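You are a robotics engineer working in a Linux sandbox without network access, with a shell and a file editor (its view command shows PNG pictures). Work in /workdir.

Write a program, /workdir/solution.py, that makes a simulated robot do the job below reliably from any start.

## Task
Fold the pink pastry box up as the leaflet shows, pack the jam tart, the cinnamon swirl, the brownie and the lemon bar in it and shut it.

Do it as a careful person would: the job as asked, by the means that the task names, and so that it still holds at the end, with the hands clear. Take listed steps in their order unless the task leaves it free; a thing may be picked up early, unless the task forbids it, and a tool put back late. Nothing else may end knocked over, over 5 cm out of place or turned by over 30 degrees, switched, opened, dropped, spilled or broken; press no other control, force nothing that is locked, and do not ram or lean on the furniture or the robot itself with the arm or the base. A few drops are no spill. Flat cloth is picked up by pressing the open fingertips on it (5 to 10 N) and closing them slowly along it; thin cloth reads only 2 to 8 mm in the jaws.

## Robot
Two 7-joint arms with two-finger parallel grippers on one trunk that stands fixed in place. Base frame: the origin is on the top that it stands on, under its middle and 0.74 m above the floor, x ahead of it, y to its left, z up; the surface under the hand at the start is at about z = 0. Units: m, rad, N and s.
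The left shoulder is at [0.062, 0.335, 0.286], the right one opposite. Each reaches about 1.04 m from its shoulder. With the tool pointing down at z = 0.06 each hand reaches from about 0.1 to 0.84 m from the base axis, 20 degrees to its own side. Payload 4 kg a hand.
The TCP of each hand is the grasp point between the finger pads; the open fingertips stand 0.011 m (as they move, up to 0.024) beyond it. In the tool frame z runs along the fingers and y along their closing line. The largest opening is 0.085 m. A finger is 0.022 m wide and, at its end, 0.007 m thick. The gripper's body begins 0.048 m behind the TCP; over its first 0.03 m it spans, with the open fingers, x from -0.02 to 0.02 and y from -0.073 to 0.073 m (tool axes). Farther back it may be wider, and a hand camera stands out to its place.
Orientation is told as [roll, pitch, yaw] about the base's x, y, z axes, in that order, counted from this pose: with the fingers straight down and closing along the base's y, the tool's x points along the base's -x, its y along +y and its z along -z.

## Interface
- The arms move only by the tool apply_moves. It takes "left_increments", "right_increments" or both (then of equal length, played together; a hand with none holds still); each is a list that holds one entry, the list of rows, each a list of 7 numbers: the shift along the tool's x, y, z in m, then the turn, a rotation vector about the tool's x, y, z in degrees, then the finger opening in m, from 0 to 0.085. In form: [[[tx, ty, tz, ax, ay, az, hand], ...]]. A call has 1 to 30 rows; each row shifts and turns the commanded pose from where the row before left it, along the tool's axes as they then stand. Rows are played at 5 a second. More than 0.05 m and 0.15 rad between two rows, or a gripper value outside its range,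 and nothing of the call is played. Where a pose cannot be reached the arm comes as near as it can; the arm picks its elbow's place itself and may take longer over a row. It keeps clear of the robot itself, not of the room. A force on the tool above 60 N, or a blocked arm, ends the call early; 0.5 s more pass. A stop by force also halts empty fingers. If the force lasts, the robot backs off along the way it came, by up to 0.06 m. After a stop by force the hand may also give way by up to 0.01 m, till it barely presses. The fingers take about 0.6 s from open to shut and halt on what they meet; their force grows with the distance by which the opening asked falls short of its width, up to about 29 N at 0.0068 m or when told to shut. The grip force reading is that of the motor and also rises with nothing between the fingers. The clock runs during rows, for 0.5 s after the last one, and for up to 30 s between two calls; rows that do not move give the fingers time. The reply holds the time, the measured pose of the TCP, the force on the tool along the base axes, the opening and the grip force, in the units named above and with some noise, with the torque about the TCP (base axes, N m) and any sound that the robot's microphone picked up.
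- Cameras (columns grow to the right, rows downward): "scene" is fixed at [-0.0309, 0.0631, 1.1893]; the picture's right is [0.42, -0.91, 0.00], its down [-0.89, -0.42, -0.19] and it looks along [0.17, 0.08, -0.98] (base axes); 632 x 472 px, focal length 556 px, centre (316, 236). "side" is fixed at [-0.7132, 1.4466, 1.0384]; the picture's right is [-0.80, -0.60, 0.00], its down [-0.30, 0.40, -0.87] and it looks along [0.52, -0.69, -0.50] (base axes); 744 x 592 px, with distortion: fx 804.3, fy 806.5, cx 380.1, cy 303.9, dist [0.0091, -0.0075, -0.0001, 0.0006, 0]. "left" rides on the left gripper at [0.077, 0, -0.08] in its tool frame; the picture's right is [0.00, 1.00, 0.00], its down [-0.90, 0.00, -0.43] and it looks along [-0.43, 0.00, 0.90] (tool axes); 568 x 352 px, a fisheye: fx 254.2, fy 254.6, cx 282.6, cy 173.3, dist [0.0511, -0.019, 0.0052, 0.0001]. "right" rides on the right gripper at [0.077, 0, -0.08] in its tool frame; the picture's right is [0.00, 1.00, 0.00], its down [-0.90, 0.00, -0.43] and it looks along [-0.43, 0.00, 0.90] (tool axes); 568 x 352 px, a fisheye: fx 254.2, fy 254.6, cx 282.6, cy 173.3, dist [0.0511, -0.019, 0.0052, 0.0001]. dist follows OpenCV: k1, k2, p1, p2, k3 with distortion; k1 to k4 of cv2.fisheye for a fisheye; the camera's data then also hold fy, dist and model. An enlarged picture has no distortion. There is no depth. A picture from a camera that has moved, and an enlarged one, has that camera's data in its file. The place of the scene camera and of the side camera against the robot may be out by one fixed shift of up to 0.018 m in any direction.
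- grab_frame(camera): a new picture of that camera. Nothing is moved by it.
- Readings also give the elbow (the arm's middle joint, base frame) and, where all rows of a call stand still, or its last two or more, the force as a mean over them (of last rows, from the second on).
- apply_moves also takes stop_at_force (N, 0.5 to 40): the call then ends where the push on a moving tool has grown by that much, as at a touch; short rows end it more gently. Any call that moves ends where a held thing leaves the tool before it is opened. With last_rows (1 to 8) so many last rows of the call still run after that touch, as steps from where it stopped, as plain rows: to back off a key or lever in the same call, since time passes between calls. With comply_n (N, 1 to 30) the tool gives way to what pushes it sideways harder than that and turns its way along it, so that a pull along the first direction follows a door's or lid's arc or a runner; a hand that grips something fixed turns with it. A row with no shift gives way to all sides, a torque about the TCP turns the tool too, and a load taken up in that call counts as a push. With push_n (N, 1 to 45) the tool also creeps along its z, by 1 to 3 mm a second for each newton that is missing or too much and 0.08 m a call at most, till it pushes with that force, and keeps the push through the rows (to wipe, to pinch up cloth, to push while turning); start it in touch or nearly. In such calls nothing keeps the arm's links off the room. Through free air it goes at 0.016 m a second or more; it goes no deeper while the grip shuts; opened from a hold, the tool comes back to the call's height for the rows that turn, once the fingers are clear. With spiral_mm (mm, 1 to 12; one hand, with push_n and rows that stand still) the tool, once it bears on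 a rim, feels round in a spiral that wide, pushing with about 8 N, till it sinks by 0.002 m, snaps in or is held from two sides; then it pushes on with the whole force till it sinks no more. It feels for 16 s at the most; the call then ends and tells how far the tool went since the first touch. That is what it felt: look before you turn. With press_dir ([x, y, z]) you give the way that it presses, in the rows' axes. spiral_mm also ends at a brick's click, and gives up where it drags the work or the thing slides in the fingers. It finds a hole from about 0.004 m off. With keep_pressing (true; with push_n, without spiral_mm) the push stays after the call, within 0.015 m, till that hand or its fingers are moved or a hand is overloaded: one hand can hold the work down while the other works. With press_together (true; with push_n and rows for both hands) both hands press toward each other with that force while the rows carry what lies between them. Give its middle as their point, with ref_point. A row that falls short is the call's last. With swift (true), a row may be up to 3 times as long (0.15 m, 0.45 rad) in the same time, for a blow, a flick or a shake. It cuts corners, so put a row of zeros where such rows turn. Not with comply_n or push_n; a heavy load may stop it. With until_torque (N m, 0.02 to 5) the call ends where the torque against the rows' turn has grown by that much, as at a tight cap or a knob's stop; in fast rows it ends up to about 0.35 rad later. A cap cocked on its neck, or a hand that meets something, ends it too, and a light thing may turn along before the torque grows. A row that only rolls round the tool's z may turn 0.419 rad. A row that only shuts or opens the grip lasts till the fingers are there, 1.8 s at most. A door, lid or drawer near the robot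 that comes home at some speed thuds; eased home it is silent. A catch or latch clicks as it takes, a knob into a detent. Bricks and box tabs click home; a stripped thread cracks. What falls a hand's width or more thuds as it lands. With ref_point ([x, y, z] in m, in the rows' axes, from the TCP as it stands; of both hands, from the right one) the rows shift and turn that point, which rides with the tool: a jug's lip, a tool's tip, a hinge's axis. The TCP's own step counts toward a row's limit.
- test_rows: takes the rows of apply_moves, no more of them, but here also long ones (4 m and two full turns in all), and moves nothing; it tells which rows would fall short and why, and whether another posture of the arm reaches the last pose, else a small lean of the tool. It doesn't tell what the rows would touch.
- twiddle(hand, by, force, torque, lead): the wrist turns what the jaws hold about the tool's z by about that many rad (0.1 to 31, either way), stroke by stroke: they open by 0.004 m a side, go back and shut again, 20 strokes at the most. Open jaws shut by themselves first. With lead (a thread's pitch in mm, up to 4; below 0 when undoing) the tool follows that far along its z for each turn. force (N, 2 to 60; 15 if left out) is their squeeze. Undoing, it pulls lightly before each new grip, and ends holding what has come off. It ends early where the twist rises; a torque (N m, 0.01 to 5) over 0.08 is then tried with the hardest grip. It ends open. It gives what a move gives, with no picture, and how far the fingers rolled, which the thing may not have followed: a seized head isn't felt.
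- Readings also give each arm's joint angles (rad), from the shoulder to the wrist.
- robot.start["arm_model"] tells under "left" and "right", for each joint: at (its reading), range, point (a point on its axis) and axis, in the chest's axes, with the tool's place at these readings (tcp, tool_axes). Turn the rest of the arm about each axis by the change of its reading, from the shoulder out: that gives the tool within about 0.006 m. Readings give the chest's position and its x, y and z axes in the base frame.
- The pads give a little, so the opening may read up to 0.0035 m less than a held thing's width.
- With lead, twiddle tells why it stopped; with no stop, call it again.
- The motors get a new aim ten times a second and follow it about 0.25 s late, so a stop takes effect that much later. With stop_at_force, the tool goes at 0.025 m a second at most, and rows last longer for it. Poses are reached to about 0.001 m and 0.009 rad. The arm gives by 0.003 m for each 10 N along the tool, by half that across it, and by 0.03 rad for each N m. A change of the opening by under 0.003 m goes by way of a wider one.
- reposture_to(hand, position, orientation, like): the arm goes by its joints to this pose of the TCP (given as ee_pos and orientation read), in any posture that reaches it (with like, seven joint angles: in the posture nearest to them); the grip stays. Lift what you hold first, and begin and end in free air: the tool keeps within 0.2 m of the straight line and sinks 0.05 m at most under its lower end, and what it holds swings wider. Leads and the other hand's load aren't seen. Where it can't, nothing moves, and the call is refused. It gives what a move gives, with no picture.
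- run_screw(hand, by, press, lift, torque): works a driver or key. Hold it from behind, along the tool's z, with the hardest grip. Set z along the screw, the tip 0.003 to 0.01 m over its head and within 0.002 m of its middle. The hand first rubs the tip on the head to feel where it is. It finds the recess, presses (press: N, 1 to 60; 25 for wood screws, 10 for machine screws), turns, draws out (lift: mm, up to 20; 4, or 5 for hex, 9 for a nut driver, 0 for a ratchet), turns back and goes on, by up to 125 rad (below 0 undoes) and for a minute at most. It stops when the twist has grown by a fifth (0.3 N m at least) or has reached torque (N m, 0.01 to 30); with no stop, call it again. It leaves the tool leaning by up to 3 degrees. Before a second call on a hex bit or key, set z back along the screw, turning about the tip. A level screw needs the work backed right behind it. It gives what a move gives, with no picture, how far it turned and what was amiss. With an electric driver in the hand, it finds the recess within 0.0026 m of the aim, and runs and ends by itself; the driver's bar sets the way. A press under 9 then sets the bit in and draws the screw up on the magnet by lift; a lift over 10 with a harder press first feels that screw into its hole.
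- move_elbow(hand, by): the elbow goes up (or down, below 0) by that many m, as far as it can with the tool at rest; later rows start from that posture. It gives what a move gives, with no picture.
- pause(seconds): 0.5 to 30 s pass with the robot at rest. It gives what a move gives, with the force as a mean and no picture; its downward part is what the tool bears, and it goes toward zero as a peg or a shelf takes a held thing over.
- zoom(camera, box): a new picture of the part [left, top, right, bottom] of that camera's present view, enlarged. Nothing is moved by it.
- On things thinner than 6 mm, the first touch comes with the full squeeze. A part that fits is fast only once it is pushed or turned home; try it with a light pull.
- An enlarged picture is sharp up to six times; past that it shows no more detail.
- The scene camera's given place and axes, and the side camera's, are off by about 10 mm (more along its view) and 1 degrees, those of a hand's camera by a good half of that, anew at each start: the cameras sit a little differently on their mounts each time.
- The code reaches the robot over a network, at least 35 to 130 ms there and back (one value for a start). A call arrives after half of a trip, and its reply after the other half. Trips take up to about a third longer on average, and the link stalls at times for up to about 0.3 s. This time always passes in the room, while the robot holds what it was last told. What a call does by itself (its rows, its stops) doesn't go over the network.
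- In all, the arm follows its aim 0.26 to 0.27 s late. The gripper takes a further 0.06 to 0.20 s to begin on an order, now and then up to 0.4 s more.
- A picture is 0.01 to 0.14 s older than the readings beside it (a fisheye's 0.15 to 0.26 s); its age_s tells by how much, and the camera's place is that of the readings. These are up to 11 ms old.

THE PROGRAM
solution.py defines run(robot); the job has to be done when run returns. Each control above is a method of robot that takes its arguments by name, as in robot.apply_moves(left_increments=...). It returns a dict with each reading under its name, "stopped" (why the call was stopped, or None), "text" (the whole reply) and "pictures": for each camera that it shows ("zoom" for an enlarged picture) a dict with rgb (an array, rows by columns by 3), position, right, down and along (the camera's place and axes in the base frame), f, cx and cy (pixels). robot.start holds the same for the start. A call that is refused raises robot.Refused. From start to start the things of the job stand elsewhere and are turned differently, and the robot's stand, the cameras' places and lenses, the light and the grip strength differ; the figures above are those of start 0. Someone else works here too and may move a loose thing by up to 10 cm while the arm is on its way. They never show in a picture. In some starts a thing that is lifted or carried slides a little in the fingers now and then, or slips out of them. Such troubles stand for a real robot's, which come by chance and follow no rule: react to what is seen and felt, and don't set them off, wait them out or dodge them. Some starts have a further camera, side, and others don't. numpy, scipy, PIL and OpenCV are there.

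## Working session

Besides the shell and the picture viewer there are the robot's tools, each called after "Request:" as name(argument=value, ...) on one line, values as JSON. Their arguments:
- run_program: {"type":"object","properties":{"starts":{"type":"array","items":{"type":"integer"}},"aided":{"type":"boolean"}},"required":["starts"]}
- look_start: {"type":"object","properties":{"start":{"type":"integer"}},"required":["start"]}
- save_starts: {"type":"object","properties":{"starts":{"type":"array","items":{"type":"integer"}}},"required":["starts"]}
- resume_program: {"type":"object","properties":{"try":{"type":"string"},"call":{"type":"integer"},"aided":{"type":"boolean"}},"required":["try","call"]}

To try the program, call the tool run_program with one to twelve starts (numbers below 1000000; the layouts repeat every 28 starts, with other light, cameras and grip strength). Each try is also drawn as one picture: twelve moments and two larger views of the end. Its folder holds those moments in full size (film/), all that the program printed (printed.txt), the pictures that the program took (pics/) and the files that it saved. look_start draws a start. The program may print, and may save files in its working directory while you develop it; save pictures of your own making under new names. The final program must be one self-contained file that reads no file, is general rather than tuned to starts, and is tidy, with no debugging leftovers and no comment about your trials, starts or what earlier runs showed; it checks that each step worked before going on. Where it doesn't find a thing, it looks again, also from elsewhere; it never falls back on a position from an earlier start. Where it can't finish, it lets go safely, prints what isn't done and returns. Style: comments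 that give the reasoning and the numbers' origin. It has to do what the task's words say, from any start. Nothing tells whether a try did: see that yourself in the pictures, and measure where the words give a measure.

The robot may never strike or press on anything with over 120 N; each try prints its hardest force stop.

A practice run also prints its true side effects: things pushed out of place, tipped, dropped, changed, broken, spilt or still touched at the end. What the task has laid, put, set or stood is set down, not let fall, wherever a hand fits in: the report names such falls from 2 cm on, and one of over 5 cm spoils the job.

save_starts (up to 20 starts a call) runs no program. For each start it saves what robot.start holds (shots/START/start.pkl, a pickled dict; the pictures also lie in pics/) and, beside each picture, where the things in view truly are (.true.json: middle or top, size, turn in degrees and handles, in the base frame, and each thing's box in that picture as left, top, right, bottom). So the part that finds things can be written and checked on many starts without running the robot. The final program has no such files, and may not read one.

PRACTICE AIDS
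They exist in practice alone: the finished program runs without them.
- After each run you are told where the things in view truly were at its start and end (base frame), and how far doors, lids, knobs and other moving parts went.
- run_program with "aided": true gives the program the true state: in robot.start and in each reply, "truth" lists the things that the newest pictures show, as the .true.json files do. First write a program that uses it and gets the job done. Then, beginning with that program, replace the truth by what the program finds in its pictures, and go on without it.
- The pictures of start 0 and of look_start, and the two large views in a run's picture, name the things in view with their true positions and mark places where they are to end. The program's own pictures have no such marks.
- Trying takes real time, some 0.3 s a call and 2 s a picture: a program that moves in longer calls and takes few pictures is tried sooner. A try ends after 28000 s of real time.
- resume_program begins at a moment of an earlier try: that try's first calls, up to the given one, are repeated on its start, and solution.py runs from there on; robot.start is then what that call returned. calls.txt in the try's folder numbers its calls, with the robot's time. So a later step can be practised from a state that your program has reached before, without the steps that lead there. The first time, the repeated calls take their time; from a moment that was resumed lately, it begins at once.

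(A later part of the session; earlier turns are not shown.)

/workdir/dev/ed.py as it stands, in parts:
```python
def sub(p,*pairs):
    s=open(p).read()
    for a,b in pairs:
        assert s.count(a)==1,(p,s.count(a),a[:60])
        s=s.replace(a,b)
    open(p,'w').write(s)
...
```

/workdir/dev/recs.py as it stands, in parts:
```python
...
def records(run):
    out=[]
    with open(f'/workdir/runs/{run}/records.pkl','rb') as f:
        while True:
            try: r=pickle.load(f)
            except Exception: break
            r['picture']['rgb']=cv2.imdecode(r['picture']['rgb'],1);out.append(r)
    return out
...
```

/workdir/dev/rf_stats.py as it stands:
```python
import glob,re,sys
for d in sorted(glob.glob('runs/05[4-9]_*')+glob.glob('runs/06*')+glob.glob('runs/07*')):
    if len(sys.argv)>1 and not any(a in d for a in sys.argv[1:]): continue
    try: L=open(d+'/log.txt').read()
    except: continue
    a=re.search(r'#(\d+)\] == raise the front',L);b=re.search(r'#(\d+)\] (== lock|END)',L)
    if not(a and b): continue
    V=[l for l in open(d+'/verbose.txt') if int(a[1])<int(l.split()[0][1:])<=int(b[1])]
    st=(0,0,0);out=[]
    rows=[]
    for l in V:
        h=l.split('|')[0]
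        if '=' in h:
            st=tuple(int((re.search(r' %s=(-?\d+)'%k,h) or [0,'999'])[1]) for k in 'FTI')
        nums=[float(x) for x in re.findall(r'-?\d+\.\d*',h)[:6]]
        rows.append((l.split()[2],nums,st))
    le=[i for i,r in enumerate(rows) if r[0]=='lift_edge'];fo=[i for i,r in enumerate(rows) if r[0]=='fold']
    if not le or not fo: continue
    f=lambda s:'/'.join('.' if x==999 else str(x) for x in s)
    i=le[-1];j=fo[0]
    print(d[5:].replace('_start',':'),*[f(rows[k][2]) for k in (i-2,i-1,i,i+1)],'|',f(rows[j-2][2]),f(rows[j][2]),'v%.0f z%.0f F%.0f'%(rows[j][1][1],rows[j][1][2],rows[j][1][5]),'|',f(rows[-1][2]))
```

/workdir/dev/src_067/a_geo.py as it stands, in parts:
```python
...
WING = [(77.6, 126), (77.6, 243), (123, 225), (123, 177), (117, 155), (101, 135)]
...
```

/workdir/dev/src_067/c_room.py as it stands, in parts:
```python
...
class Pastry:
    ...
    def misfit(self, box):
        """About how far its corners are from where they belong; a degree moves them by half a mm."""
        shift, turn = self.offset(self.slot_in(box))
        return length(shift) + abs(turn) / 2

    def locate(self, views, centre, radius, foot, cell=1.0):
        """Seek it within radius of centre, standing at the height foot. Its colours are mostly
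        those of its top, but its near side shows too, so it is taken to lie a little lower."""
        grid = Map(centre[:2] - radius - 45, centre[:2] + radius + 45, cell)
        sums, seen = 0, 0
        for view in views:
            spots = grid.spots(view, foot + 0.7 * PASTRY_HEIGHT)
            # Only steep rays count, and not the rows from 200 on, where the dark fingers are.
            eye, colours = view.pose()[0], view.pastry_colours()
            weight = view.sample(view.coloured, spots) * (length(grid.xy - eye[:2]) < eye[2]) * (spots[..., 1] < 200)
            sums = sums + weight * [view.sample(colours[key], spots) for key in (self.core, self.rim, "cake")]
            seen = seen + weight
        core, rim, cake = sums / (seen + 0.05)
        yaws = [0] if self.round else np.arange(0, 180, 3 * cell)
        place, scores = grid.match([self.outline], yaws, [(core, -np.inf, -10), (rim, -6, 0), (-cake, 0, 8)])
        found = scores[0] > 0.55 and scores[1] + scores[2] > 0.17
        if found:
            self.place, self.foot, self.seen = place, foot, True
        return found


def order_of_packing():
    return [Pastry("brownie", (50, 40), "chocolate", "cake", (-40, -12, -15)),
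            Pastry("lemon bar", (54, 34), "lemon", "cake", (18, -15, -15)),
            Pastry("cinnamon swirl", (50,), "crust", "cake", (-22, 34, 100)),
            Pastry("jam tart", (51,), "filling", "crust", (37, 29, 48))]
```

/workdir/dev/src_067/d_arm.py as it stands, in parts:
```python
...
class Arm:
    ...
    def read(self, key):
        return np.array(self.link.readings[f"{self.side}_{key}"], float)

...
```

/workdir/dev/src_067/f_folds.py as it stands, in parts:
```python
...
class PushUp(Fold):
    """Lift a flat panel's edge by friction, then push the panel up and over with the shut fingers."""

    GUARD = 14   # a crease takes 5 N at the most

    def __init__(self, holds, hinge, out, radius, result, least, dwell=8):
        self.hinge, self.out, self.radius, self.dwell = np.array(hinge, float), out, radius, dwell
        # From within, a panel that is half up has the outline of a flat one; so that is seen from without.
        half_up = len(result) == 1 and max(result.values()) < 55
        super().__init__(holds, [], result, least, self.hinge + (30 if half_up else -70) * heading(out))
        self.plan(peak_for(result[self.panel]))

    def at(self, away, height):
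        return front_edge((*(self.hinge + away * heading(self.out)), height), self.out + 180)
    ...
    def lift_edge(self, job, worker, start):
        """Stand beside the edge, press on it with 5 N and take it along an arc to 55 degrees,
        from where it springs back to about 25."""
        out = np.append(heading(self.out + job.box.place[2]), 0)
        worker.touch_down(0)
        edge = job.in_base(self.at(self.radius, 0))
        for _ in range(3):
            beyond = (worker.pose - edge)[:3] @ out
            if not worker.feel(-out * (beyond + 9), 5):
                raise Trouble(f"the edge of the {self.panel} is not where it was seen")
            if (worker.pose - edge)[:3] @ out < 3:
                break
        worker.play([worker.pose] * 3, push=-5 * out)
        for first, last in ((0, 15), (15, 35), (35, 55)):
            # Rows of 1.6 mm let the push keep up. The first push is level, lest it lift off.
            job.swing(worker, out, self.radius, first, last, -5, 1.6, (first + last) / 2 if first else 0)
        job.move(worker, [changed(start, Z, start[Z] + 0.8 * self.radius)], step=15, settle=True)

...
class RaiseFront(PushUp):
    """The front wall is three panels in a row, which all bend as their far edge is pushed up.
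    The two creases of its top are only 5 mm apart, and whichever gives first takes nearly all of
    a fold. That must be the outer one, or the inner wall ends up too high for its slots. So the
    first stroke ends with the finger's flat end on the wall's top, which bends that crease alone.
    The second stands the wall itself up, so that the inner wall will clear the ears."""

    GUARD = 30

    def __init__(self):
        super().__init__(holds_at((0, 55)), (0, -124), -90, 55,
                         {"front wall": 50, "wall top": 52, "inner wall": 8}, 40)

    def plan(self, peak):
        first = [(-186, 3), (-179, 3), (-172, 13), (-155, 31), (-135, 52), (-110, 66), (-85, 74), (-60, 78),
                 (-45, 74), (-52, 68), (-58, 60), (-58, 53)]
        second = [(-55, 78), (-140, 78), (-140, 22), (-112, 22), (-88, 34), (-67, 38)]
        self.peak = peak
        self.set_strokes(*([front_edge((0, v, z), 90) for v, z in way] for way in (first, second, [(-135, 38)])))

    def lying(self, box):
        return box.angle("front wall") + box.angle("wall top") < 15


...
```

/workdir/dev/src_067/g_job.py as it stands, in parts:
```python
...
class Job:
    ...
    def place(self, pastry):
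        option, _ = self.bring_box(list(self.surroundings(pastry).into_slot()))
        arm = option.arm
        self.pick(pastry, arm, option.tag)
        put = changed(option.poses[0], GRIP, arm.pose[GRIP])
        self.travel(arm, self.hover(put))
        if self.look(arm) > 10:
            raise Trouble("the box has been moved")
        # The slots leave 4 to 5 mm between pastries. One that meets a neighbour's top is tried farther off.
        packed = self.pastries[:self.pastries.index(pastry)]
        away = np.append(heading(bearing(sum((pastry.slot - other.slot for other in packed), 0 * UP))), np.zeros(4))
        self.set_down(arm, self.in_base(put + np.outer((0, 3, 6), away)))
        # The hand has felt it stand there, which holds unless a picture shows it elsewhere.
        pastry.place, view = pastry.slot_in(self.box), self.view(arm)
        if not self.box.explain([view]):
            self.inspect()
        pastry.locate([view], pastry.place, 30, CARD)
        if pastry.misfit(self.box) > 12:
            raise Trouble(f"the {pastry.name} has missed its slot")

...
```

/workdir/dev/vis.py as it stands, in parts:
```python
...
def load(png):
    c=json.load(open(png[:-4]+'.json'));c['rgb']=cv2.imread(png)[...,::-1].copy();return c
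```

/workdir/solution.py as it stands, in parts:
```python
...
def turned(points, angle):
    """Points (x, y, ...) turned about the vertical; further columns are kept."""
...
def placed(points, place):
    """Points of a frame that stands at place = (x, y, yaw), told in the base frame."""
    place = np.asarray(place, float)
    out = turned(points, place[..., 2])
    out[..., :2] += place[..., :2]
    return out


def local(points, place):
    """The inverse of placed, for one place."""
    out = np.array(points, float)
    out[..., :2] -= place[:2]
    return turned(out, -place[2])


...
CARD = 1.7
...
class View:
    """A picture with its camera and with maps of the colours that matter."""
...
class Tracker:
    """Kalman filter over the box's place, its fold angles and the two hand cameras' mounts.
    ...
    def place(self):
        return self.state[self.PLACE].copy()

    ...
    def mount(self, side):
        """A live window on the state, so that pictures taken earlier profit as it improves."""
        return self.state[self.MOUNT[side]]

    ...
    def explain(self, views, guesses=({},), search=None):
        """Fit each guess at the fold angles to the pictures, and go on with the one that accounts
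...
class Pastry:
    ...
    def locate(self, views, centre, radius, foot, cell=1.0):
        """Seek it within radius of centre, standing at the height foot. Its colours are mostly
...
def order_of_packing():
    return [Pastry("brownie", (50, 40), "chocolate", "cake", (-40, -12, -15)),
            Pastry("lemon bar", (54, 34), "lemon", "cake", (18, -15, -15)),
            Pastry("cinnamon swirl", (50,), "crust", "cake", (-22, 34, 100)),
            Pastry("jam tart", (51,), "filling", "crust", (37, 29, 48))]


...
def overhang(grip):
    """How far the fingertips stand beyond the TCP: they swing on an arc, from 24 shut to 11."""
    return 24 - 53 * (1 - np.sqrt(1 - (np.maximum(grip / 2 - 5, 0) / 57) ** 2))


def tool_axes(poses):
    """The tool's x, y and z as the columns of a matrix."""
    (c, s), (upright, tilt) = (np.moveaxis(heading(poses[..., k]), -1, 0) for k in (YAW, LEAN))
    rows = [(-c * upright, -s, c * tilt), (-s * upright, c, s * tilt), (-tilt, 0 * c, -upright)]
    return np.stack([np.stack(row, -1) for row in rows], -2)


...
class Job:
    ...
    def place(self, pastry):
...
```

```bash
cd /workdir && cat > dev/inhand.py <<'E'
import sys,glob,pickle; sys.path.insert(0,'/workdir')
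from solution import *
np.set_printoptions(precision=1, suppress=True, linewidth=200)
out=[]
for d in sorted(glob.glob('runs/06[0148]_*')+glob.glob('runs/055_*')+glob.glob('runs/07*')):
    try: f=open(d+'/records.pkl','rb')
    except: continue
    while True:
        try: r=pickle.load(f)
        except Exception: break
        if 'place' in r['caller'][-2:] or r['caller'][-1]=='pick':
            r['run']=d[5:]; out.append(r)
pickle.dump(out,open('/tmp/laden.pkl','wb'));print(len(out))
for r in out[-9:]: print(r['run'],r['n'],r['caller'],r.get('laden'),r['pose'],{k[:3]:(np.array(t['centre'])*1000).round().tolist() for k,t in r['things'].items() if k[:3] in 'bro lem cin jam'})
E
python3 dev/inhand.py
```

```text
466
068_start307 485 ['attempt', 'attempt', 'pack', 'place', 'pick'] False [ 228.2 -261.2  150.2  182.9   -0.    50. ] {'jam': [98.0, -208.0, 17.0], 'cin': [106.0, -125.0, 17.0], 'bro': [269.0, 6.0, 11.0], 'lem': [230.0, -262.0, 9.0]}
068_start307 492 ['attempt', 'attempt', 'pack', 'place', 'look'] True [224.9 -33.8 150.5 208.9   0.2  30. ] {'jam': [98.0, -208.0, 17.0], 'cin': [106.0, -125.0, 17.0], 'bro': [269.0, 6.0, 11.0], 'lem': [225.0, -34.0, 126.0]}
068_start307 501 ['run', 'attempt', 'attempt', 'pack', 'place'] False [224.9 -33.7 150.4 208.8  -0.2  39.3] {'jam': [98.0, -208.0, 17.0], 'cin': [106.0, -125.0, 17.0], 'bro': [269.0, 6.0, 11.0], 'lem': [225.0, -32.0, 11.0]}
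068_start307 504 ['attempt', 'attempt', 'pack', 'place', 'pick'] False [ 108.3 -124.1  152.2    0.1   -0.    66. ] {'jam': [98.0, -208.0, 17.0], 'cin': [106.0, -125.0, 17.0], 'bro': [269.0, 6.0, 11.0], 'lem': [225.0, -32.0, 11.0]}
068_start307 511 ['attempt', 'attempt', 'pack', 'place', 'look'] True [290.  -37.6 151.5 143.8  -0.1  46. ] {'jam': [98.0, -208.0, 17.0], 'cin': [288.0, -36.0, 133.0], 'bro': [269.0, 6.0, 11.0], 'lem': [225.0, -32.0, 11.0]}
068_start307 517 ['run', 'attempt', 'attempt', 'pack', 'place'] False [287.1 -41.9 149.8 143.8   0.1  55.9] {'jam': [98.0, -208.0, 17.0], 'cin': [286.0, -39.0, 11.0], 'bro': [269.0, 6.0, 11.0], 'lem': [225.0, -32.0, 11.0]}
068_start307 520 ['attempt', 'attempt', 'pack', 'place', 'pick'] False [  97.  -203.6  154.4  200.    -0.2   67. ] {'jam': [98.0, -208.0, 17.0], 'cin': [286.0, -39.0, 11.0], 'bro': [269.0, 6.0, 11.0], 'lem': [225.0, -32.0, 11.0]}
068_start307 527 ['attempt', 'attempt', 'pack', 'place', 'look'] True [241.5 -77.3 150.   92.2  -0.1  47. ] {'jam': [243.0, -79.0, 129.0], 'cin': [286.0, -39.0, 11.0], 'bro': [269.0, 6.0, 11.0], 'lem': [225.0, -32.0, 11.0]}
068_start307 536 ['run', 'attempt', 'attempt', 'pack', 'place'] False [238.8 -77.  149.   91.8   0.1  56.1] {'jam': [239.0, -79.0, 11.0], 'cin': [286.0, -39.0, 11.0], 'bro': [269.0, 6.0, 11.0], 'lem': [225.0, -32.0, 11.0]}
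```

```bash
cd /workdir && cat > /tmp/h.py <<'E'
import sys,glob,pickle; sys.path.insert(0,'/workdir')
from solution import *
np.set_printoptions(precision=1, suppress=True, linewidth=200)
R=pickle.load(open('/tmp/laden.pkl','rb'));P={p.name:p for p in order_of_packing()}
def mk(r):
    p=dict(r['picture']);p['rgb']=cv2.imdecode(p['rgb'],1);return View(p,r['side'],r['state'][Tracker.MOUNT[r['side']]])
rows={n:[] for n in P}
for a,b,c in zip(R,R[1:],R[2:]):
    if (a['caller'][-1],b['caller'][-1],c['caller'][-1])!=('pick','look','place'): continue
    n=[k for k in P if b['things'].get(k,{}).get('centre',[0,0,0])[2]>0.08]
    if len(n)!=1: continue
    n=n[0];p=P[n];T=lambda r:np.array(r['things'][n]['centre'])*1000
    tip=lambda r:r['pose'][:3]+tool_axes(r['pose'])[:,2]*overhang(p.size[-1])
    foot=8 if T(a)[2]>14 else 0
    if not p.locate([mk(a)],T(a)+0.3,25,foot): continue
    e_loc=turned(p.place[:2]-T(a)[:2],-a['pose'][3])
    inh=turned((T(b)-tip(b))[:2],-b['pose'][3])
    slot=p.slot[:2]-(0 if '068' in a['run'] else 3,0)
    fin=turned(T(c)[:2]-placed(slot,c['truth'][0]),-b['pose'][3])
    tr=Tracker();tr.state[:]=c['state'];tr.cover=c['cover'];v=mk(c);v.mount=tr.mount(c['side']);tr.explain([v])
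    ok=p.locate([v],T(c)+0.3,30,CARD)
    post=turned(local(p.place[:2],tr.place)-local(T(c)[:2],c['truth'][0]),tr.place[2]-b['pose'][3])
    rows[n].append([*e_loc,*inh,*fin,*post,ok,a['pose'][4]])
for n,r in rows.items():
    r=np.array(r);print(n,len(r),'loc,inhand,final,post\n mean',r.mean(0),'\n sd',r.std(0),'\n max',abs(r).max(0),'corr',np.corrcoef(r[:,[0,2,4]].T)[2].round(2).tolist())
E
python3 /tmp/h.py
```

```text
brownie 34 loc,inhand,final,post
 mean [ 0.  -0.3 -0.5  0.1 -0.6 -0.   0.5  0.   1.   1.3] 
 sd [0.9 0.8 1.8 0.3 2.4 1.7 1.1 0.9 0.  5.7] 
 max [ 2.1  1.8  4.6  0.7  6.   4.9  2.9  1.8  1.  14.1] corr [-0.53, 0.83, 1.0]
lemon bar 34 loc,inhand,final,post
 mean [-0.  -0.1  0.5 -0.   0.8  0.2  0.2  0.2  1.   2.1] 
 sd [1.7 0.9 2.2 0.3 2.5 1.5 1.9 1.  0.  7.5] 
 max [ 6.9  1.8  7.1  0.9  6.4  3.7  5.6  3.1  1.  14.3] corr [-0.44, 0.78, 1.0]
cinnamon swirl 34 loc,inhand,final,post
 mean [-0.6 -0.   1.3 -0.   0.8  0.1  0.3 -0.1  1.   1.8] 
 sd [1.1 1.  1.3 0.3 1.6 1.4 1.2 0.8 0.  5.5] 
 max [ 3.1  2.7  4.2  0.8  3.5  3.   2.4  1.8  1.  14.2] corr [-0.2, 0.61, 1.0]
jam tart 33 loc,inhand,final,post
 mean [ 1.7  0.  -1.5 -0.1 -1.8  0.1  1.9  0.3  1.   1.3] 
 sd [0.9 0.9 1.3 0.5 1.9 1.6 1.1 0.7 0.  6.1] 
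 max [ 3.3  1.7  4.2  1.5  7.4  3.8  3.9  2.   1.  14.3] corr [-0.49, 0.39, 1.0]
```

```bash
cd /workdir && cat > /tmp/e.py <<'E'
exec(open('/workdir/dev/ed.py').read())
sub('/workdir/src/c_room.py',
('(-40, -12, -15)','(-35, -14.5, -18)'),('(18, -15, -15)','(27, -17, -24)'),('(-22, 34, 100)','(-19, 32.5, 96)'),('(37, 29, 48)','(38, 31, 38)'),
('''    def locate(self, views, centre''','''    def fouls_wing(self, box):
        """Whether one of the lid's wings would come down on it."""
        return abs(local(placed(self.outline, self.place), box.place)[:, 0]).max() > WING[0][0] - 3

    def locate(self, views, centre'''))
sub('/workdir/src/g_job.py',
('if pastry.misfit(self.box) > 12:','if pastry.misfit(self.box) > 12 or pastry.fouls_wing(self.box):'),
('The slots leave 4 to 5 mm','The slots leave 5 to 7 mm'))
sub('/workdir/src/f_folds.py',
('''    GUARD = 14   # a crease takes 5 N at the most
''','''    GUARD = 14   # a crease takes 5 N at the most
    LIFT = ((0, 15, 5), (15, 35, 5), (35, 55, 5))   # stretches of the edge's arc, and the push on it in each
'''),
('''press on it with 5 N and take it along an arc to 55 degrees,
        from where it springs''','''press on it and take it along an arc to 55 degrees, from where
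        it springs'''),
('''        for first, last in ((0, 15), (15, 35), (35, 55)):
''','''        for first, last, push in self.LIFT:
'''),
('first, last, -5, 1.6','first, last, -push, 1.6'),
('''    GUARD = 30

''','''    GUARD = 30
    # The creases give way at about 35 degrees. A push of 5 N along the card then loads both alike,
    # and a lighter one leaves the outer crease with the greater moment.
    LIFT = ((0, 15, 5), (15, 30, 5), (30, 55, 3))

'''))
E
python3 /tmp/e.py && dev/build.sh 'TRIES=3;STOP_AFTER="raise the front"'
```

```text
2423 solution.py
```

Request:
run_program(starts=[308,311,312,315,320,322,328,330], aided=true)

```text
start 308: the program ran to its end; ended at 511 s after 222 calls; force stops 0; side effects: none; picture: runs/069_start308/film.png
truly, at the start (base frame, m): pink pastry box middle [0.113, 0.145, 0.001], turned -83.0 degrees; jam tart middle [0.214, -0.149, 0.017], turned -94.0 degrees; pink pastry box inside top [0.114, 0.145, 0.002], turned -83.0 degrees; cinnamon swirl middle [0.212, -0.233, 0.017], turned -54.0 degrees; brownie middle [0.308, -0.158, 0.017], turned -86.0 degrees; lemon bar middle [0.303, -0.241, 0.017], turned -174.0 degrees; serving slate middle [0.259, -0.195, 0.004], turned -94.0 degrees; pink pastry box lid flap middle [0.382, 0.177, 0.001], turned to -0.0 degrees (shut 90.0, open 0.0); pink pastry box right lid wing middle [0.312, 0.07, 0.001], turned to 0.0 degrees (shut 90.0, open 0.0); pink pastry box lid middle [0.297, 0.167, 0.001], turned to -0.0 degrees (shut 90.0, open 0.0)
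truly, at the end (base frame, m): pink pastry box middle [0.33, 0.067, 0.001], turned -62.0 degrees; jam tart middle [0.214, -0.149, 0.017], turned -94.0 degrees; pink pastry box inside top [0.331, 0.068, 0.002], turned -62.0 degrees; cinnamon swirl middle [0.212, -0.233, 0.017], turned -54.0 degrees; brownie middle [0.308, -0.158, 0.017], turned -86.0 degrees; lemon bar middle [0.303, -0.241, 0.017], turned -174.0 degrees; pink pastry box inner wall middle [0.25, 0.024, 0.072], turned to 4.1 degrees (shut 90.0, open 0.0); pink pastry box wall top middle [0.24, 0.019, 0.045], turned to 57.6 degrees (shut 90.0, open 0.0); pink pastry box left back ear middle [0.372, 0.185, 0.028], turned to -0.4 degrees (shut 90.0, open 0.0); pink pastry box right back ear middle [0.453, 0.035, 0.027], turned to -5.9 degrees (shut 90.0, open 0.0); pink pastry box right side middle [0.369, -0.007, 0.028], turned to 83.7 degrees (shut 90.0, open 0.0); pink pastry box left side middle [0.29, 0.141, 0.028], turned to 84.5 degrees (shut 90.0, open 0.0); pink pastry box back wall middle [0.413, 0.112, 0.001], turned to 0.0 degrees (shut 90.0, open 0.0); pink pastry box right front ear middle [0.296, -0.013, 0.031], turned to 82.8 degrees (shut 90.0, open 0.0); pink pastry box left front ear middle [0.244, 0.083, 0.03], turned to 84.5 degrees (shut 90.0, open 0.0); pink pastry box front wall middle [0.255, 0.027, 0.022], turned to 49.6 degrees (shut 90.0, open 0.0)
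truly, parts that move: pink pastry box lid flap turns from 90 (shut) to 0 (open) degrees: -0 at the start, -0 to -0 on the way, -0 at the end; pink pastry box right lid wing turns from 90 (shut) to 0 (open) degrees: 0 at the start, 0 to 0.1 on the way, 0.1 at the end; pink pastry box lid turns from 90 (shut) to 0 (open) degrees: -0 at the start, -0.1 to -0 on the way, -0.1 at the end; pink pastry box back wall turns from 90 (shut) to 0 (open) degrees: -0 at the start, -0 to 0.8 on the way, 0 at the end; pink pastry box right back ear turns from 90 (shut) to 0 (open) degrees: 0 at the start, -18.2 to 0.2 on the way, -5.9 at the end; pink pastry box right side turns from 90 (shut) to 0 (open) degrees: -0 at the start, -0 to 145.8 on the way, 83.7 at the end; pink pastry box left lid wing turns from 90 (shut) to 0 (open) degrees: 0 at the start, 0 to 0.2 on the way, 0.1 at the end; pink pastry box left back ear turns from 90 (shut) to 0 (open) degrees: 0 at the start, -14.9 to 0.3 on the way, -0.4 at the end

start 311: the program ran to its end; ended at 427 s after 184 calls; force stops 0; side effects: none; picture: runs/069_start311/film.png
truly, at the start (base frame, m): pink pastry box middle [0.12, 0.17, 0.001], turned -2.0 degrees; jam tart middle [0.312, -0.17, 0.017], turned -134.0 degrees; cinnamon swirl middle [0.257, -0.234, 0.017], turned -94.0 degrees; brownie middle [0.378, -0.237, 0.017], turned -126.0 degrees; lemon bar middle [0.322, -0.298, 0.017], turned 146.0 degrees; serving slate middle [0.318, -0.234, 0.004], turned -134.0 degrees
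truly, at the end (base frame, m): pink pastry box middle [0.328, 0.018, 0.001], turned 48.0 degrees; jam tart middle [0.312, -0.17, 0.017], turned -134.0 degrees; pink pastry box inside top [0.328, 0.018, 0.002], turned 48.0 degrees; cinnamon swirl middle [0.257, -0.234, 0.017], turned -94.0 degrees; brownie middle [0.378, -0.237, 0.017], turned -126.0 degrees; lemon bar middle [0.322, -0.298, 0.017], turned 146.0 degrees; pink pastry box inner wall middle [0.397, -0.044, 0.073], turned to 3.1 degrees (shut 90.0, open 0.0); pink pastry box left back ear middle [0.203, 0.017, 0.028], turned to -0.6 degrees (shut 90.0, open 0.0); pink pastry box left side middle [0.272, -0.045, 0.028], turned to 84.0 degrees (shut 90.0, open 0.0); pink pastry box wall top middle [0.403, -0.05, 0.045], turned to 54.5 degrees (shut 90.0, open 0.0); pink pastry box right back ear middle [0.317, 0.145, 0.027], turned to -6.5 degrees (shut 90.0, open 0.0); pink pastry box right side middle [0.385, 0.08, 0.028], turned to 83.2 degrees (shut 90.0, open 0.0); pink pastry box back wall middle [0.258, 0.081, 0.001], turned to 0.1 degrees (shut 90.0, open 0.0); pink pastry box left front ear middle [0.342, -0.068, 0.031], turned to 85.3 degrees (shut 90.0, open 0.0); pink pastry box right front ear middle [0.416, 0.013, 0.031], turned to 82.4 degrees (shut 90.0, open 0.0); pink pastry box front wall middle [0.391, -0.039, 0.022], turned to 50.5 degrees (shut 90.0, open 0.0)
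truly, parts that move: pink pastry box right front ear turns from 90 (shut) to 0 (open) degrees: -0 at the start, -19.1 to 139.6 on the way, 82.4 at the end; pink pastry box right side turns from 90 (shut) to 0 (open) degrees: -0 at the start, -0 to 146.1 on the way, 83.2 at the end; pink pastry box front wall turns from 90 (shut) to 0 (open) degrees: -0 at the start, -0 to 89.9 on the way, 50.5 at the end; pink pastry box right back ear turns from 90 (shut) to 0 (open) degrees: 0 at the start, -19.1 to 0.2 on the way, -6.5 at the end; pink pastry box wall top turns from 90 (shut) to 0 (open) degrees: -0 at the start, -0 to 97.9 on the way, 54.5 at the end; pink pastry box inner wall turns from 90 (shut) to 0 (open) degrees: -0 at the start, -1.6 to 14.8 on the way, 3.1 at the end; pink pastry box back wall turns from 90 (shut) to 0 (open) degrees: -0 at the start, -0.3 to 0.2 on the way, 0.1 at the end; pink pastry box right lid wing turns from 90 (shut) to 0 (open) degrees: 0 at the start, 0 to 0.1 on the way, 0.1 at the end

start 312: the program ran to its end; ended at 337 s after 144 calls; force stops 0; side effects: none; picture: runs/069_start312/film.png
truly, at the start (base frame, m): pink pastry box middle [0.197, 0.054, 0.001], turned -91.0 degrees; jam tart middle [0.215, -0.234, 0.017], turned -68.0 degrees; pink pastry box inside top [0.198, 0.054, 0.002], turned -91.0 degrees; cinnamon swirl middle [0.25, -0.31, 0.017], turned -28.0 degrees; brownie middle [0.302, -0.2, 0.017], turned -60.0 degrees; lemon bar middle [0.336, -0.276, 0.017], turned -148.0 degrees; pink pastry box right lid wing middle [0.384, -0.047, 0.001], turned to 0.0 degrees (shut 90.0, open 0.0); pink pastry box lid flap middle [0.468, 0.05, 0.001], turned to 0.0 degrees (shut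 90.0, open 0.0); pink pastry box lid middle [0.382, 0.051, 0.001], turned to 0.0 degrees (shut 90.0, open 0.0); pink pastry box right back ear middle [0.289, -0.055, 0.001], turned to 0.0 degrees (shut 90.0, open 0.0); pink pastry box back wall middle [0.291, 0.053, 0.001], turned to -0.0 degrees (shut 90.0, open 0.0); pink pastry box left lid wing middle [0.386, 0.149, 0.001], turned to 0.0 degrees (shut 90.0, open 0.0); serving slate middle [0.275, -0.255, 0.004], turned -68.0 degrees; pink pastry box right side middle [0.196, -0.054, 0.001], turned to -0.0 degrees (shut 90.0, open 0.0); pink pastry box left back ear middle [0.292, 0.16, 0.001], turned to 0.0 degrees (shut 90.0, open 0.0); pink pastry box left side middle [0.198, 0.162, 0.001], turned to -0.0 degrees (shut 90.0, open 0.0)
truly, at the end (base frame, m): pink pastry box middle [0.279, 0.08, 0.001], turned 10.0 degrees; jam tart middle [0.215, -0.234, 0.017], turned -68.0 degrees; pink pastry box inside top [0.279, 0.081, 0.002], turned 10.0 degrees; cinnamon swirl middle [0.25, -0.31, 0.017], turned -28.0 degrees; brownie middle [0.302, -0.2, 0.017], turned -60.0 degrees; lemon bar middle [0.336, -0.276, 0.017], turned -148.0 degrees; pink pastry box left front ear middle [0.234, 0.004, 0.033], turned to 84.7 degrees (shut 90.0, open 0.0); pink pastry box left side middle [0.195, 0.065, 0.028], turned to 79.5 degrees (shut 90.0, open 0.0); pink pastry box front wall middle [0.295, -0.013, 0.001], turned to 0.0 degrees (shut 90.0, open 0.0); pink pastry box wall top middle [0.3, -0.042, 0.001], turned to -0.0 degrees (shut 90.0, open 0.0); pink pastry box inner wall middle [0.305, -0.071, 0.001], turned to -0.0 degrees (shut 90.0, open 0.0); pink pastry box right front ear middle [0.344, 0.022, 0.03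], turned to 83.3 degrees (shut 90.0, open 0.0); pink pastry box left back ear middle [0.176, 0.157, 0.027], turned to -5.9 degrees (shut 90.0, open 0.0); pink pastry box right side middle [0.361, 0.094, 0.028], turned to 86.0 degrees (shut 90.0, open 0.0); pink pastry box back wall middle [0.263, 0.173, 0.001], turned to 0.1 degrees (shut 90.0, open 0.0); serving slate middle [0.275, -0.255, 0.004], turned -68.0 degrees
truly, parts that move: pink pastry box right lid wing turns from 90 (shut) to 0 (open) degrees: 0 at the start, 0 to 0.1 on the way, 0.1 at the end; pink pastry box lid flap turns from 90 (shut) to 0 (open) degrees: 0 at the start, 0 to 0 on the way, 0 at the end; pink pastry box lid turns from 90 (shut) to 0 (open) degrees: 0 at the start, -0.1 to 0.1 on the way, -0.1 at the end; pink pastry box right back ear turns from 90 (shut) to 0 (open) degrees: 0 at the start, -14.4 to 0.4 on the way, -0.2 at the end; pink pastry box back wall turns from 90 (shut) to 0 (open) degrees: -0 at the start, -0.2 to 0.3 on the way, 0.1 at the end; pink pastry box left lid wing turns from 90 (shut) to 0 (open) degrees: 0 at the start, 0 to 0.1 on the way, 0.1 at the end; pink pastry box right side turns from 90 (shut) to 0 (open) degrees: -0 at the start, -0 to 144.9 on the way, 86 at the end; pink pastry box left back ear turns from 90 (shut) to 0 (open) degrees: 0 at the start, -18.1 to 0.3 on the way, -5.9 at the end

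start 315: the program ran to its end; ended at 444 s after 185 calls; force stops 0; side effects: none; picture: runs/069_start315/film.png
truly, at the start (base frame, m): pink pastry box middle [0.222, 0.17, 0.001], turned -122.0 degrees; jam tart middle [0.288, -0.164, 0.017], turned -105.0 degrees; pink pastry box inside top [0.223, 0.17, 0.002], turned -122.0 degrees; cinnamon swirl middle [0.27, -0.246, 0.017], turned -65.0 degrees; brownie middle [0.378, -0.19, 0.017], turned -97.0 degrees; lemon bar middle [0.359, -0.271, 0.017], turned 175.0 degrees; serving slate middle [0.323, -0.217, 0.004], turned -105.0 degrees; pink pastry box lid flap middle [0.452, 0.027, 0.001], turned to 0.0 degrees (shut 90.0, open 0.0); pink pastry box left lid wing middle [0.433, 0.154, 0.001], turned to 0.0 degrees (shut 90.0, open 0.0); pink pastry box lid middle [0.378, 0.073, 0.001], turned to 0.0 degrees (shut 90.0, open 0.0); pink pastry box back wall middle [0.302, 0.121, 0.001], turned to -0.0 degrees (shut 90.0, open 0.0); pink pastry box right lid wing middle [0.33, -0.012, 0.001], turned to 0.0 degrees (shut 90.0, open 0.0); pink pastry box left back ear middle [0.358, 0.212, 0.001], turned to 0.0 degrees (shut 90.0, open 0.0); pink pastry box right back ear middle [0.244, 0.029, 0.001], turned to 0.0 degrees (shut 90.0, open 0.0); pink pastry box left side middle [0.279, 0.262, 0.001], turned to -0.0 degrees (shut 90.0, open 0.0); pink pastry box right side middle [0.164, 0.078, 0.001], turned to -0.0 degrees (shut 90.0, open 0.0)
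truly, at the end (base frame, m): pink pastry box middle [0.348, 0.132, 0.001], turned 27.0 degrees; jam tart middle [0.288, -0.164, 0.017], turned -105.0 degrees; pink pastry box inside top [0.347, 0.133, 0.002], turned 27.0 degrees; cinnamon swirl middle [0.27, -0.246, 0.017], turned -65.0 degrees; brownie middle [0.378, -0.19, 0.017], turned -97.0 degrees; lemon bar middle [0.359, -0.271, 0.017], turned 175.0 degrees; pink pastry box inner wall middle [0.389, 0.052, 0.073], turned to 5.6 degrees (shut 90.0, open 0.0); pink pastry box right back ear middle [0.38, 0.254, 0.028], turned to -0.4 degrees (shut 90.0, open 0.0); pink pastry box left back ear middle [0.23, 0.177, 0.028], turned to -0.3 degrees (shut 90.0, open 0.0); pink pastry box wall top middle [0.393, 0.043, 0.046], turned to 52.9 degrees (shut 90.0, open 0.0); pink pastry box right side middle [0.423, 0.171, 0.028], turned to 83.1 degrees (shut 90.0, open 0.0); pink pastry box back wall middle [0.305, 0.216, 0.001], turned to 0.2 degrees (shut 90.0, open 0.0); pink pastry box left side middle [0.273, 0.094, 0.028], turned to 84.0 degrees (shut 90.0, open 0.0); pink pastry box left front ear middle [0.33, 0.047, 0.031], turned to 83.9 degrees (shut 90.0, open 0.0); pink pastry box right front ear middle [0.428, 0.097, 0.031], turned to 82.9 degrees (shut 90.0, open 0.0); pink pastry box front wall middle [0.386, 0.058, 0.022], turned to 51.4 degrees (shut 90.0, open 0.0)
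truly, parts that move: pink pastry box lid flap turns from 90 (shut) to 0 (open) degrees: 0 at the start, 0 to 0 on the way, 0 at the end; pink pastry box left lid wing turns from 90 (shut) to 0 (open) degrees: 0 at the start, 0 to 0.3 on the way, 0.3 at the end; pink pastry box lid turns from 90 (shut) to 0 (open) degrees: 0 at the start, -0.3 to 0 on the way, -0.3 at the end; pink pastry box back wall turns from 90 (shut) to 0 (open) degrees: -0 at the start, -0.2 to 0.8 on the way, 0.2 at the end; pink pastry box right lid wing turns from 90 (shut) to 0 (open) degrees: 0 at the start, 0 to 0.2 on the way, 0.2 at the end; pink pastry box left back ear turns from 90 (shut) to 0 (open) degrees: 0 at the start, -14.7 to 0.2 on the way, -0.3 at the end; pink pastry box right back ear turns from 90 (shut) to 0 (open) degrees: 0 at the start, -11.7 to 0 on the way, -0.4 at the end; pink pastry box left side turns from 90 (shut) to 0 (open) degrees: -0 at the start, -0 to 145 on the way, 84 at the end

start 320: the program ran to its end; ended at 428 s after 171 calls; force stops 0; side effects: none; picture: runs/069_start320/film.png
truly, at the start (base frame, m): pink pastry box middle [0.195, 0.081, 0.001], turned 40.0 degrees; jam tart middle [0.278, -0.342, 0.017], turned 50.0 degrees; pink pastry box inside top [0.194, 0.082, 0.002], turned 40.0 degrees; cinnamon swirl middle [0.33, -0.275, 0.017], turned 90.0 degrees; brownie middle [0.208, -0.279, 0.017], turned 58.0 degrees; lemon bar middle [0.26, -0.215, 0.017], turned -30.0 degrees; pink pastry box inner wall middle [0.293, -0.036, 0.001], turned to -0.0 degrees (shut 90.0, open 0.0); pink pastry box wall top middle [0.274, -0.013, 0.001], turned to -0.0 degrees (shut 90.0, open 0.0); pink pastry box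 right front ear middle [0.338, 0.078, 0.001], turned to -0.0 degrees (shut 90.0, open 0.0); pink pastry box front wall middle [0.256, 0.009, 0.001], turned to -0.0 degrees (shut 90.0, open 0.0); pink pastry box right side middle [0.278, 0.151, 0.001], turned to -0.0 degrees (shut 90.0, open 0.0); pink pastry box left front ear middle [0.173, -0.06, 0.001], turned to -0.0 degrees (shut 90.0, open 0.0); pink pastry box left side middle [0.112, 0.012, 0.001], turned to -0.0 degrees (shut 90.0, open 0.0); serving slate middle [0.269, -0.279, 0.004], turned 50.0 degrees; pink pastry box right back ear middle [0.218, 0.222, 0.001], turned to 0.0 degrees (shut 90.0, open 0.0); pink pastry box back wall middle [0.135, 0.154, 0.001], turned to -0.0 degrees (shut 90.0, open 0.0)
truly, at the end (base frame, m): pink pastry box middle [0.355, 0.024, 0.001], turned 60.0 degrees; jam tart middle [0.278, -0.342, 0.017], turned 50.0 degrees; pink pastry box inside top [0.354, 0.025, 0.002], turned 60.0 degrees; cinnamon swirl middle [0.33, -0.275, 0.017], turned 90.0 degrees; brownie middle [0.208, -0.279, 0.017], turned 58.0 degrees; lemon bar middle [0.26, -0.215, 0.017], turned -30.0 degrees; pink pastry box inner wall middle [0.434, -0.021, 0.073], turned to 2.3 degrees (shut 90.0, open 0.0); pink pastry box right back ear middle [0.317, 0.145, 0.027], turned to -5.2 degrees (shut 90.0, open 0.0); pink pastry box right side middle [0.397, 0.096, 0.028], turned to 85.5 degrees (shut 90.0, open 0.0); pink pastry box left back ear middle [0.232, -0.004, 0.027], turned to -4.9 degrees (shut 90.0, open 0.0); pink pastry box left side middle [0.314, -0.048, 0.028], turned to 85.1 degrees (shut 90.0, open 0.0); pink pastry box wall top middle [0.442, -0.026, 0.045], turned to 55.7 degrees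 (shut 90.0, open 0.0); pink pastry box back wall middle [0.274, 0.071, 0.001], turned to 0.1 degrees (shut 90.0, open 0.0); pink pastry box left front ear middle [0.387, -0.056, 0.03], turned to 85.0 degrees (shut 90.0, open 0.0); pink pastry box right front ear middle [0.44, 0.038, 0.03], turned to 85.5 degrees (shut 90.0, open 0.0); pink pastry box front wall middle [0.428, -0.018, 0.022], turned to 51.2 degrees (shut 90.0, open 0.0)
truly, parts that move: pink pastry box inner wall turns from 90 (shut) to 0 (open) degrees: -0 at the start, -1.5 to 14.9 on the way, 2.3 at the end; pink pastry box wall top turns from 90 (shut) to 0 (open) degrees: -0 at the start, -0 to 99.9 on the way, 55.7 at the end; pink pastry box right front ear turns from 90 (shut) to 0 (open) degrees: -0 at the start, -17.5 to 145.4 on the way, 85.5 at the end; pink pastry box front wall turns from 90 (shut) to 0 (open) degrees: -0 at the start, -0 to 90.7 on the way, 51.2 at the end; pink pastry box right side turns from 90 (shut) to 0 (open) degrees: -0 at the start, -0 to 145.5 on the way, 85.5 at the end; pink pastry box left front ear turns from 90 (shut) to 0 (open) degrees: -0 at the start, -17.3 to 144 on the way, 85 at the end; pink pastry box left side turns from 90 (shut) to 0 (open) degrees: -0 at the start, -0 to 145.4 on the way, 85.1 at the end; pink pastry box right back ear turns from 90 (shut) to 0 (open) degrees: 0 at the start, -17.4 to 0 on the way, -5.2 at the end

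start 322: the program ran to its end; ended at 428 s after 183 calls; force stops 0; side effects: none; picture: runs/069_start322/film.png
truly, at the start (base frame, m): pink pastry box middle [0.289, 0.087, 0.001], turned -66.0 degrees; jam tart middle [0.233, -0.218, 0.017], turned 79.0 degrees; pink pastry box inside top [0.29, 0.087, 0.002], turned -66.0 degrees; cinnamon swirl middle [0.245, -0.135, 0.017], turned 119.0 degrees; brownie middle [0.141, -0.199, 0.017], turned 87.0 degrees; lemon bar middle [0.155, -0.117, 0.017], turned -1.0 degrees; pink pastry box right lid wing middle [0.501, 0.074, 0.001], turned to 0.0 degrees (shut 90.0, open 0.0); pink pastry box right back ear middle [0.418, 0.027, 0.001], turned to 0.0 degrees (shut 90.0, open 0.0); pink pastry box lid middle [0.457, 0.162, 0.001], turned to 0.0 degrees (shut 90.0, open 0.0); pink pastry box lid flap middle [0.536, 0.197, 0.001], turned to 0.0 degrees (shut 90.0, open 0.0); pink pastry box back wall middle [0.375, 0.125, 0.001], turned to -0.0 degrees (shut 90.0, open 0.0); pink pastry box right side middle [0.333, -0.012, 0.001], turned to -0.0 degrees (shut 90.0, open 0.0); pink pastry box left lid wing middle [0.42, 0.253, 0.001], turned to 0.0 degrees (shut 90.0, open 0.0); pink pastry box left back ear middle [0.33, 0.223, 0.001], turned to 0.0 degrees (shut 90.0, open 0.0); pink pastry box right front ear middle [0.247, -0.05, 0.001], turned to -0.0 degrees (shut 90.0, open 0.0); pink pastry box left side middle [0.245, 0.185, 0.001], turned to -0.0 degrees (shut 90.0, open 0.0)
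truly, at the end (base frame, m): pink pastry box middle [0.371, -0.014, 0.001], turned -144.0 degrees; jam tart middle [0.233, -0.218, 0.017], turned 79.0 degrees; pink pastry box inside top [0.372, -0.015, 0.002], turned -144.0 degrees; cinnamon swirl middle [0.245, -0.135, 0.017], turned 119.0 degrees; brownie middle [0.141, -0.199, 0.017], turned 87.0 degrees; lemon bar middle [0.155, -0.117, 0.017], turned -1.0 degrees; pink pastry box inner wall middle [0.318, 0.06, 0.072], turned to 4.6 degrees (shut 90.0, open 0.0); pink pastry box left back ear middle [0.494, -0.041, 0.028], turned to -0.5 degrees (shut 90.0, open 0.0); pink pastry box right back ear middle [0.357, -0.139, 0.028], turned to -0.3 degrees (shut 90.0, open 0.0); pink pastry box wall top middle [0.312, 0.068, 0.045], turned to 56.2 degrees (shut 90.0, open 0.0); pink pastry box left side middle [0.439, 0.034, 0.028], turned to 84.4 degrees (shut 90.0, open 0.0); pink pastry box right side middle [0.303, -0.063, 0.028], turned to 83.6 degrees (shut 90.0, open 0.0); pink pastry box back wall middle [0.426, -0.091, 0.001], turned to 0.2 degrees (shut 90.0, open 0.0); pink pastry box left front ear middle [0.376, 0.072, 0.031], turned to 84.6 degrees (shut 90.0, open 0.0); pink pastry box right front ear middle [0.287, 0.009, 0.031], turned to 83.2 degrees (shut 90.0, open 0.0); pink pastry box front wall middle [0.322, 0.054, 0.022], turned to 49.9 degrees (shut 90.0, open 0.0)
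truly, parts that move: pink pastry box right lid wing turns from 90 (shut) to 0 (open) degrees: 0 at the start, 0 to 0.1 on the way, 0.1 at the end; pink pastry box right back ear turns from 90 (shut) to 0 (open) degrees: 0 at the start, -14.5 to 0 on the way, -0.3 at the end; pink pastry box lid turns from 90 (shut) to 0 (open) degrees: 0 at the start, -0.4 to 0 on the way, -0.4 at the end; pink pastry box lid flap turns from 90 (shut) to 0 (open) degrees: 0 at the start, 0 to 0 on the way, 0 at the end; pink pastry box back wall turns from 90 (shut) to 0 (open) degrees: -0 at the start, -0.1 to 0.6 on the way, 0.2 at the end; pink pastry box right side turns from 90 (shut) to 0 (open) degrees: -0 at the start, -0 to 144.9 on the way, 83.6 at the end; pink pastry box left lid wing turns from 90 (shut) to 0 (open) degrees: 0 at the start, 0 to 0 on the way, 0 at the end; pink pastry box left back ear turns from 90 (shut) to 0 (open) degrees: 0 at the start, -13.9 to 0.1 on the way, -0.5 at the end

start 328: the program ran to its end; ended at 386 s after 168 calls; force stops 0; side effects: none; picture: runs/069_start328/film.png
truly, at the start (base frame, m): pink pastry box middle [0.266, 0.205, 0.001], turned -134.0 degrees; jam tart middle [0.248, -0.104, 0.017], turned 140.0 degrees; pink pastry box inside top [0.267, 0.204, 0.002], turned -134.0 degrees; cinnamon swirl middle [0.181, -0.054, 0.017], turned -180.0 degrees; brownie middle [0.187, -0.175, 0.017], turned 148.0 degrees; lemon bar middle [0.122, -0.124, 0.017], turned 60.0 degrees; pink pastry box left back ear middle [0.409, 0.218, 0.001], turned to 0.0 degrees (shut 90.0, open 0.0); pink pastry box left lid wing middle [0.47, 0.145, 0.001], turned to 0.0 degrees (shut 90.0, open 0.0); pink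 pastry box back wall middle [0.334, 0.14, 0.001], turned to -0.0 degrees (shut 90.0, open 0.0); pink pastry box left side middle [0.341, 0.283, 0.001], turned to -0.0 degrees (shut 90.0, open 0.0); pink pastry box lid middle [0.4, 0.077, 0.001], turned to 0.0 degrees (shut 90.0, open 0.0); pink pastry box lid flap middle [0.462, 0.017, 0.001], turned to 0.0 degrees (shut 90.0, open 0.0); pink pastry box left front ear middle [0.273, 0.348, 0.001], turned to -0.0 degrees (shut 90.0, open 0.0); pink pastry box right back ear middle [0.259, 0.062, 0.001], turned to 0.0 degrees (shut 90.0, open 0.0); pink pastry box right lid wing middle [0.334, 0.004, 0.001], turned to 0.0 degrees (shut 90.0, open 0.0); pink pastry box front wall middle [0.198, 0.27, 0.001], turned to -0.0 degrees (shut 90.0, open 0.0)
truly, at the end (base frame, m): pink pastry box middle [0.389, 0.004, 0.001], turned -143.0 degrees; jam tart middle [0.248, -0.104, 0.017], turned 140.0 degrees; pink pastry box inside top [0.39, 0.003, 0.002], turned -143.0 degrees; cinnamon swirl middle [0.181, -0.054, 0.017], turned -180.0 degrees; brownie middle [0.187, -0.175, 0.017], turned 148.0 degrees; lemon bar middle [0.122, -0.124, 0.017], turned 60.0 degrees; pink pastry box inner wall middle [0.335, 0.076, 0.071], turned to 6.4 degrees (shut 90.0, open 0.0); pink pastry box wall top middle [0.328, 0.085, 0.045], turned to 58.2 degrees (shut 90.0, open 0.0); pink pastry box right back ear middle [0.377, -0.122, 0.027], turned to -6.4 degrees (shut 90.0, open 0.0); pink pastry box left back ear middle [0.512, -0.02, 0.028], turned to -0.5 degrees (shut 90.0, open 0.0); pink pastry box right side middle [0.323, -0.046, 0.028], turned to 86.0 degrees (shut 90.0, open 0.0); pink pastry box back wall middle [0.446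, -0.071, 0.001], turned to 0.0 degrees (shut 90.0, open 0.0); pink pastry box left side middle [0.456, 0.055, 0.028], turned to 84.6 degrees (shut 90.0, open 0.0); pink pastry box right front ear middle [0.306, 0.025, 0.03], turned to 86.4 degrees (shut 90.0, open 0.0); pink pastry box front wall middle [0.338, 0.072, 0.022], turned to 49.7 degrees (shut 90.0, open 0.0); pink pastry box left front ear middle [0.393, 0.09, 0.03], turned to 87.2 degrees (shut 90.0, open 0.0)
truly, parts that move: pink pastry box left back ear turns from 90 (shut) to 0 (open) degrees: 0 at the start, -10.8 to 0.1 on the way, -0.5 at the end; pink pastry box left lid wing turns from 90 (shut) to 0 (open) degrees: 0 at the start, 0 to 0.1 on the way, 0.1 at the end; pink pastry box back wall turns from 90 (shut) to 0 (open) degrees: -0 at the start, -0.1 to 0.4 on the way, 0 at the end; pink pastry box left side turns from 90 (shut) to 0 (open) degrees: -0 at the start, -0 to 143.1 on the way, 84.6 at the end; pink pastry box lid turns from 90 (shut) to 0 (open) degrees: 0 at the start, -0.2 to 0.1 on the way, -0.1 at the end; pink pastry box lid flap turns from 90 (shut) to 0 (open) degrees: 0 at the start, 0 to 0 on the way, 0 at the end; pink pastry box left front ear turns from 90 (shut) to 0 (open) degrees: -0 at the start, -10.8 to 148.5 on the way, 87.2 at the end; pink pastry box right back ear turns from 90 (shut) to 0 (open) degrees: 0 at the start, -18.6 to 0.1 on the way, -6.4 at the end

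start 330: the program ran to its end; ended at 523 s after 226 calls; force stops 0; side effects: none; picture: runs/069_start330/film.png
truly, at the start (base frame, m): pink pastry box middle [0.167, 0.165, 0.001], turned -108.0 degrees; jam tart middle [0.301, -0.153, 0.017], turned 142.0 degrees; pink pastry box inside top [0.169, 0.165, 0.002], turned -108.0 degrees; cinnamon swirl middle [0.232, -0.105, 0.017], turned -178.0 degrees; brownie middle [0.243, -0.227, 0.017], turned 150.0 degrees; lemon bar middle [0.176, -0.178, 0.017], turned 62.0 degrees; pink pastry box lid flap middle [0.426, 0.084, 0.001], turned to 0.0 degrees (shut 90.0, open 0.0); pink pastry box lid middle [0.344, 0.11, 0.001], turned to 0.0 degrees (shut 90.0, open 0.0); pink pastry box right lid wing middle [0.317, 0.015, 0.001], turned to 0.0 degrees (shut 90.0, open 0.0); pink pastry box left lid wing middle [0.376, 0.202, 0.001], turned to 0.0 degrees (shut 90.0, open 0.0); pink pastry box back wall middle [0.257, 0.137, 0.001], turned to -0.0 degrees (shut 90.0, open 0.0); pink pastry box right back ear middle [0.224, 0.034, 0.001], turned to 0.0 degrees (shut 90.0, open 0.0); pink pastry box left back ear middle [0.289, 0.24, 0.001], turned to 0.0 degrees (shut 90.0, open 0.0); serving slate middle [0.239, -0.166, 0.004], turned 142.0 degrees; pink pastry box right side middle [0.135, 0.062, 0.001], turned to -0.0 degrees (shut 90.0, open 0.0); pink pastry box left side middle [0.2, 0.268, 0.001], turned to -0.0 degrees (shut 90.0, open 0.0)
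truly, at the end (base frame, m): pink pastry box middle [0.391, 0.013, 0.001], turned -147.0 degrees; jam tart middle [0.301, -0.153, 0.017], turned 142.0 degrees; pink pastry box inside top [0.391, 0.012, 0.002], turned -147.0 degrees; cinnamon swirl middle [0.232, -0.105, 0.017], turned -178.0 degrees; brownie middle [0.243, -0.227, 0.017], turned 150.0 degrees; lemon bar middle [0.176, -0.178, 0.017], turned 62.0 degrees; pink pastry box inner wall middle [0.341, 0.089, 0.072], turned to 50.2 degrees (shut 90.0, open 0.0); pink pastry box wall top middle [0.335, 0.098, 0.046], turned to 13.8 degrees (shut 90.0, open 0.0); pink pastry box right back ear middle [0.372, -0.111, 0.028], turned to -0.6 degrees (shut 90.0, open 0.0); pink pastry box left back ear middle [0.512, -0.018, 0.028], turned to -0.6 degrees (shut 90.0, open 0.0); pink pastry box right side middle [0.321, -0.033, 0.028], turned to 83.3 degrees (shut 90.0, open 0.0); pink pastry box left side middle [0.461, 0.06, 0.028], turned to 84.2 degrees (shut 90.0, open 0.0); pink pastry box back wall middle [0.443, -0.065, 0.001], turned to 0.1 degrees (shut 90.0, open 0.0); pink pastry box right front ear middle [0.307, 0.039, 0.031], turned to 84.2 degrees (shut 90.0, open 0.0); pink pastry box front wall middle [0.345, 0.083, 0.022], turned to 51.7 degrees (shut 90.0, open 0.0); pink pastry box left front ear middle [0.399, 0.1, 0.031], turned to 84.4 degrees (shut 90.0, open 0.0)
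truly, parts that move: pink pastry box lid flap turns from 90 (shut) to 0 (open) degrees: 0 at the start, 0 to 0 on the way, 0 at the end; pink pastry box lid turns from 90 (shut) to 0 (open) degrees: 0 at the start, -0.4 to 0 on the way, -0.2 at the end; pink pastry box right lid wing turns from 90 (shut) to 0 (open) degrees: 0 at the start, 0 to 0.2 on the way, 0.2 at the end; pink pastry box left lid wing turns from 90 (shut) to 0 (open) degrees: 0 at the start, 0 to 0.1 on the way, 0.1 at the end; pink pastry box back wall turns from 90 (shut) to 0 (open) degrees: -0 at the start, -0.2 to 1.3 on the way, 0.1 at the end; pink pastry box right back ear turns from 90 (shut) to 0 (open) degrees: 0 at the start, -11.2 to 0.5 on the way, -0.6 at the end; pink pastry box left back ear turns from 90 (shut) to 0 (open) degrees: 0 at the start, -14.9 to 0.3 on the way, -0.6 at the end; pink pastry box right side turns from 90 (shut) to 0 (open) degrees: -0 at the start, -0 to 143.3 on the way, 83.3 at the end
```

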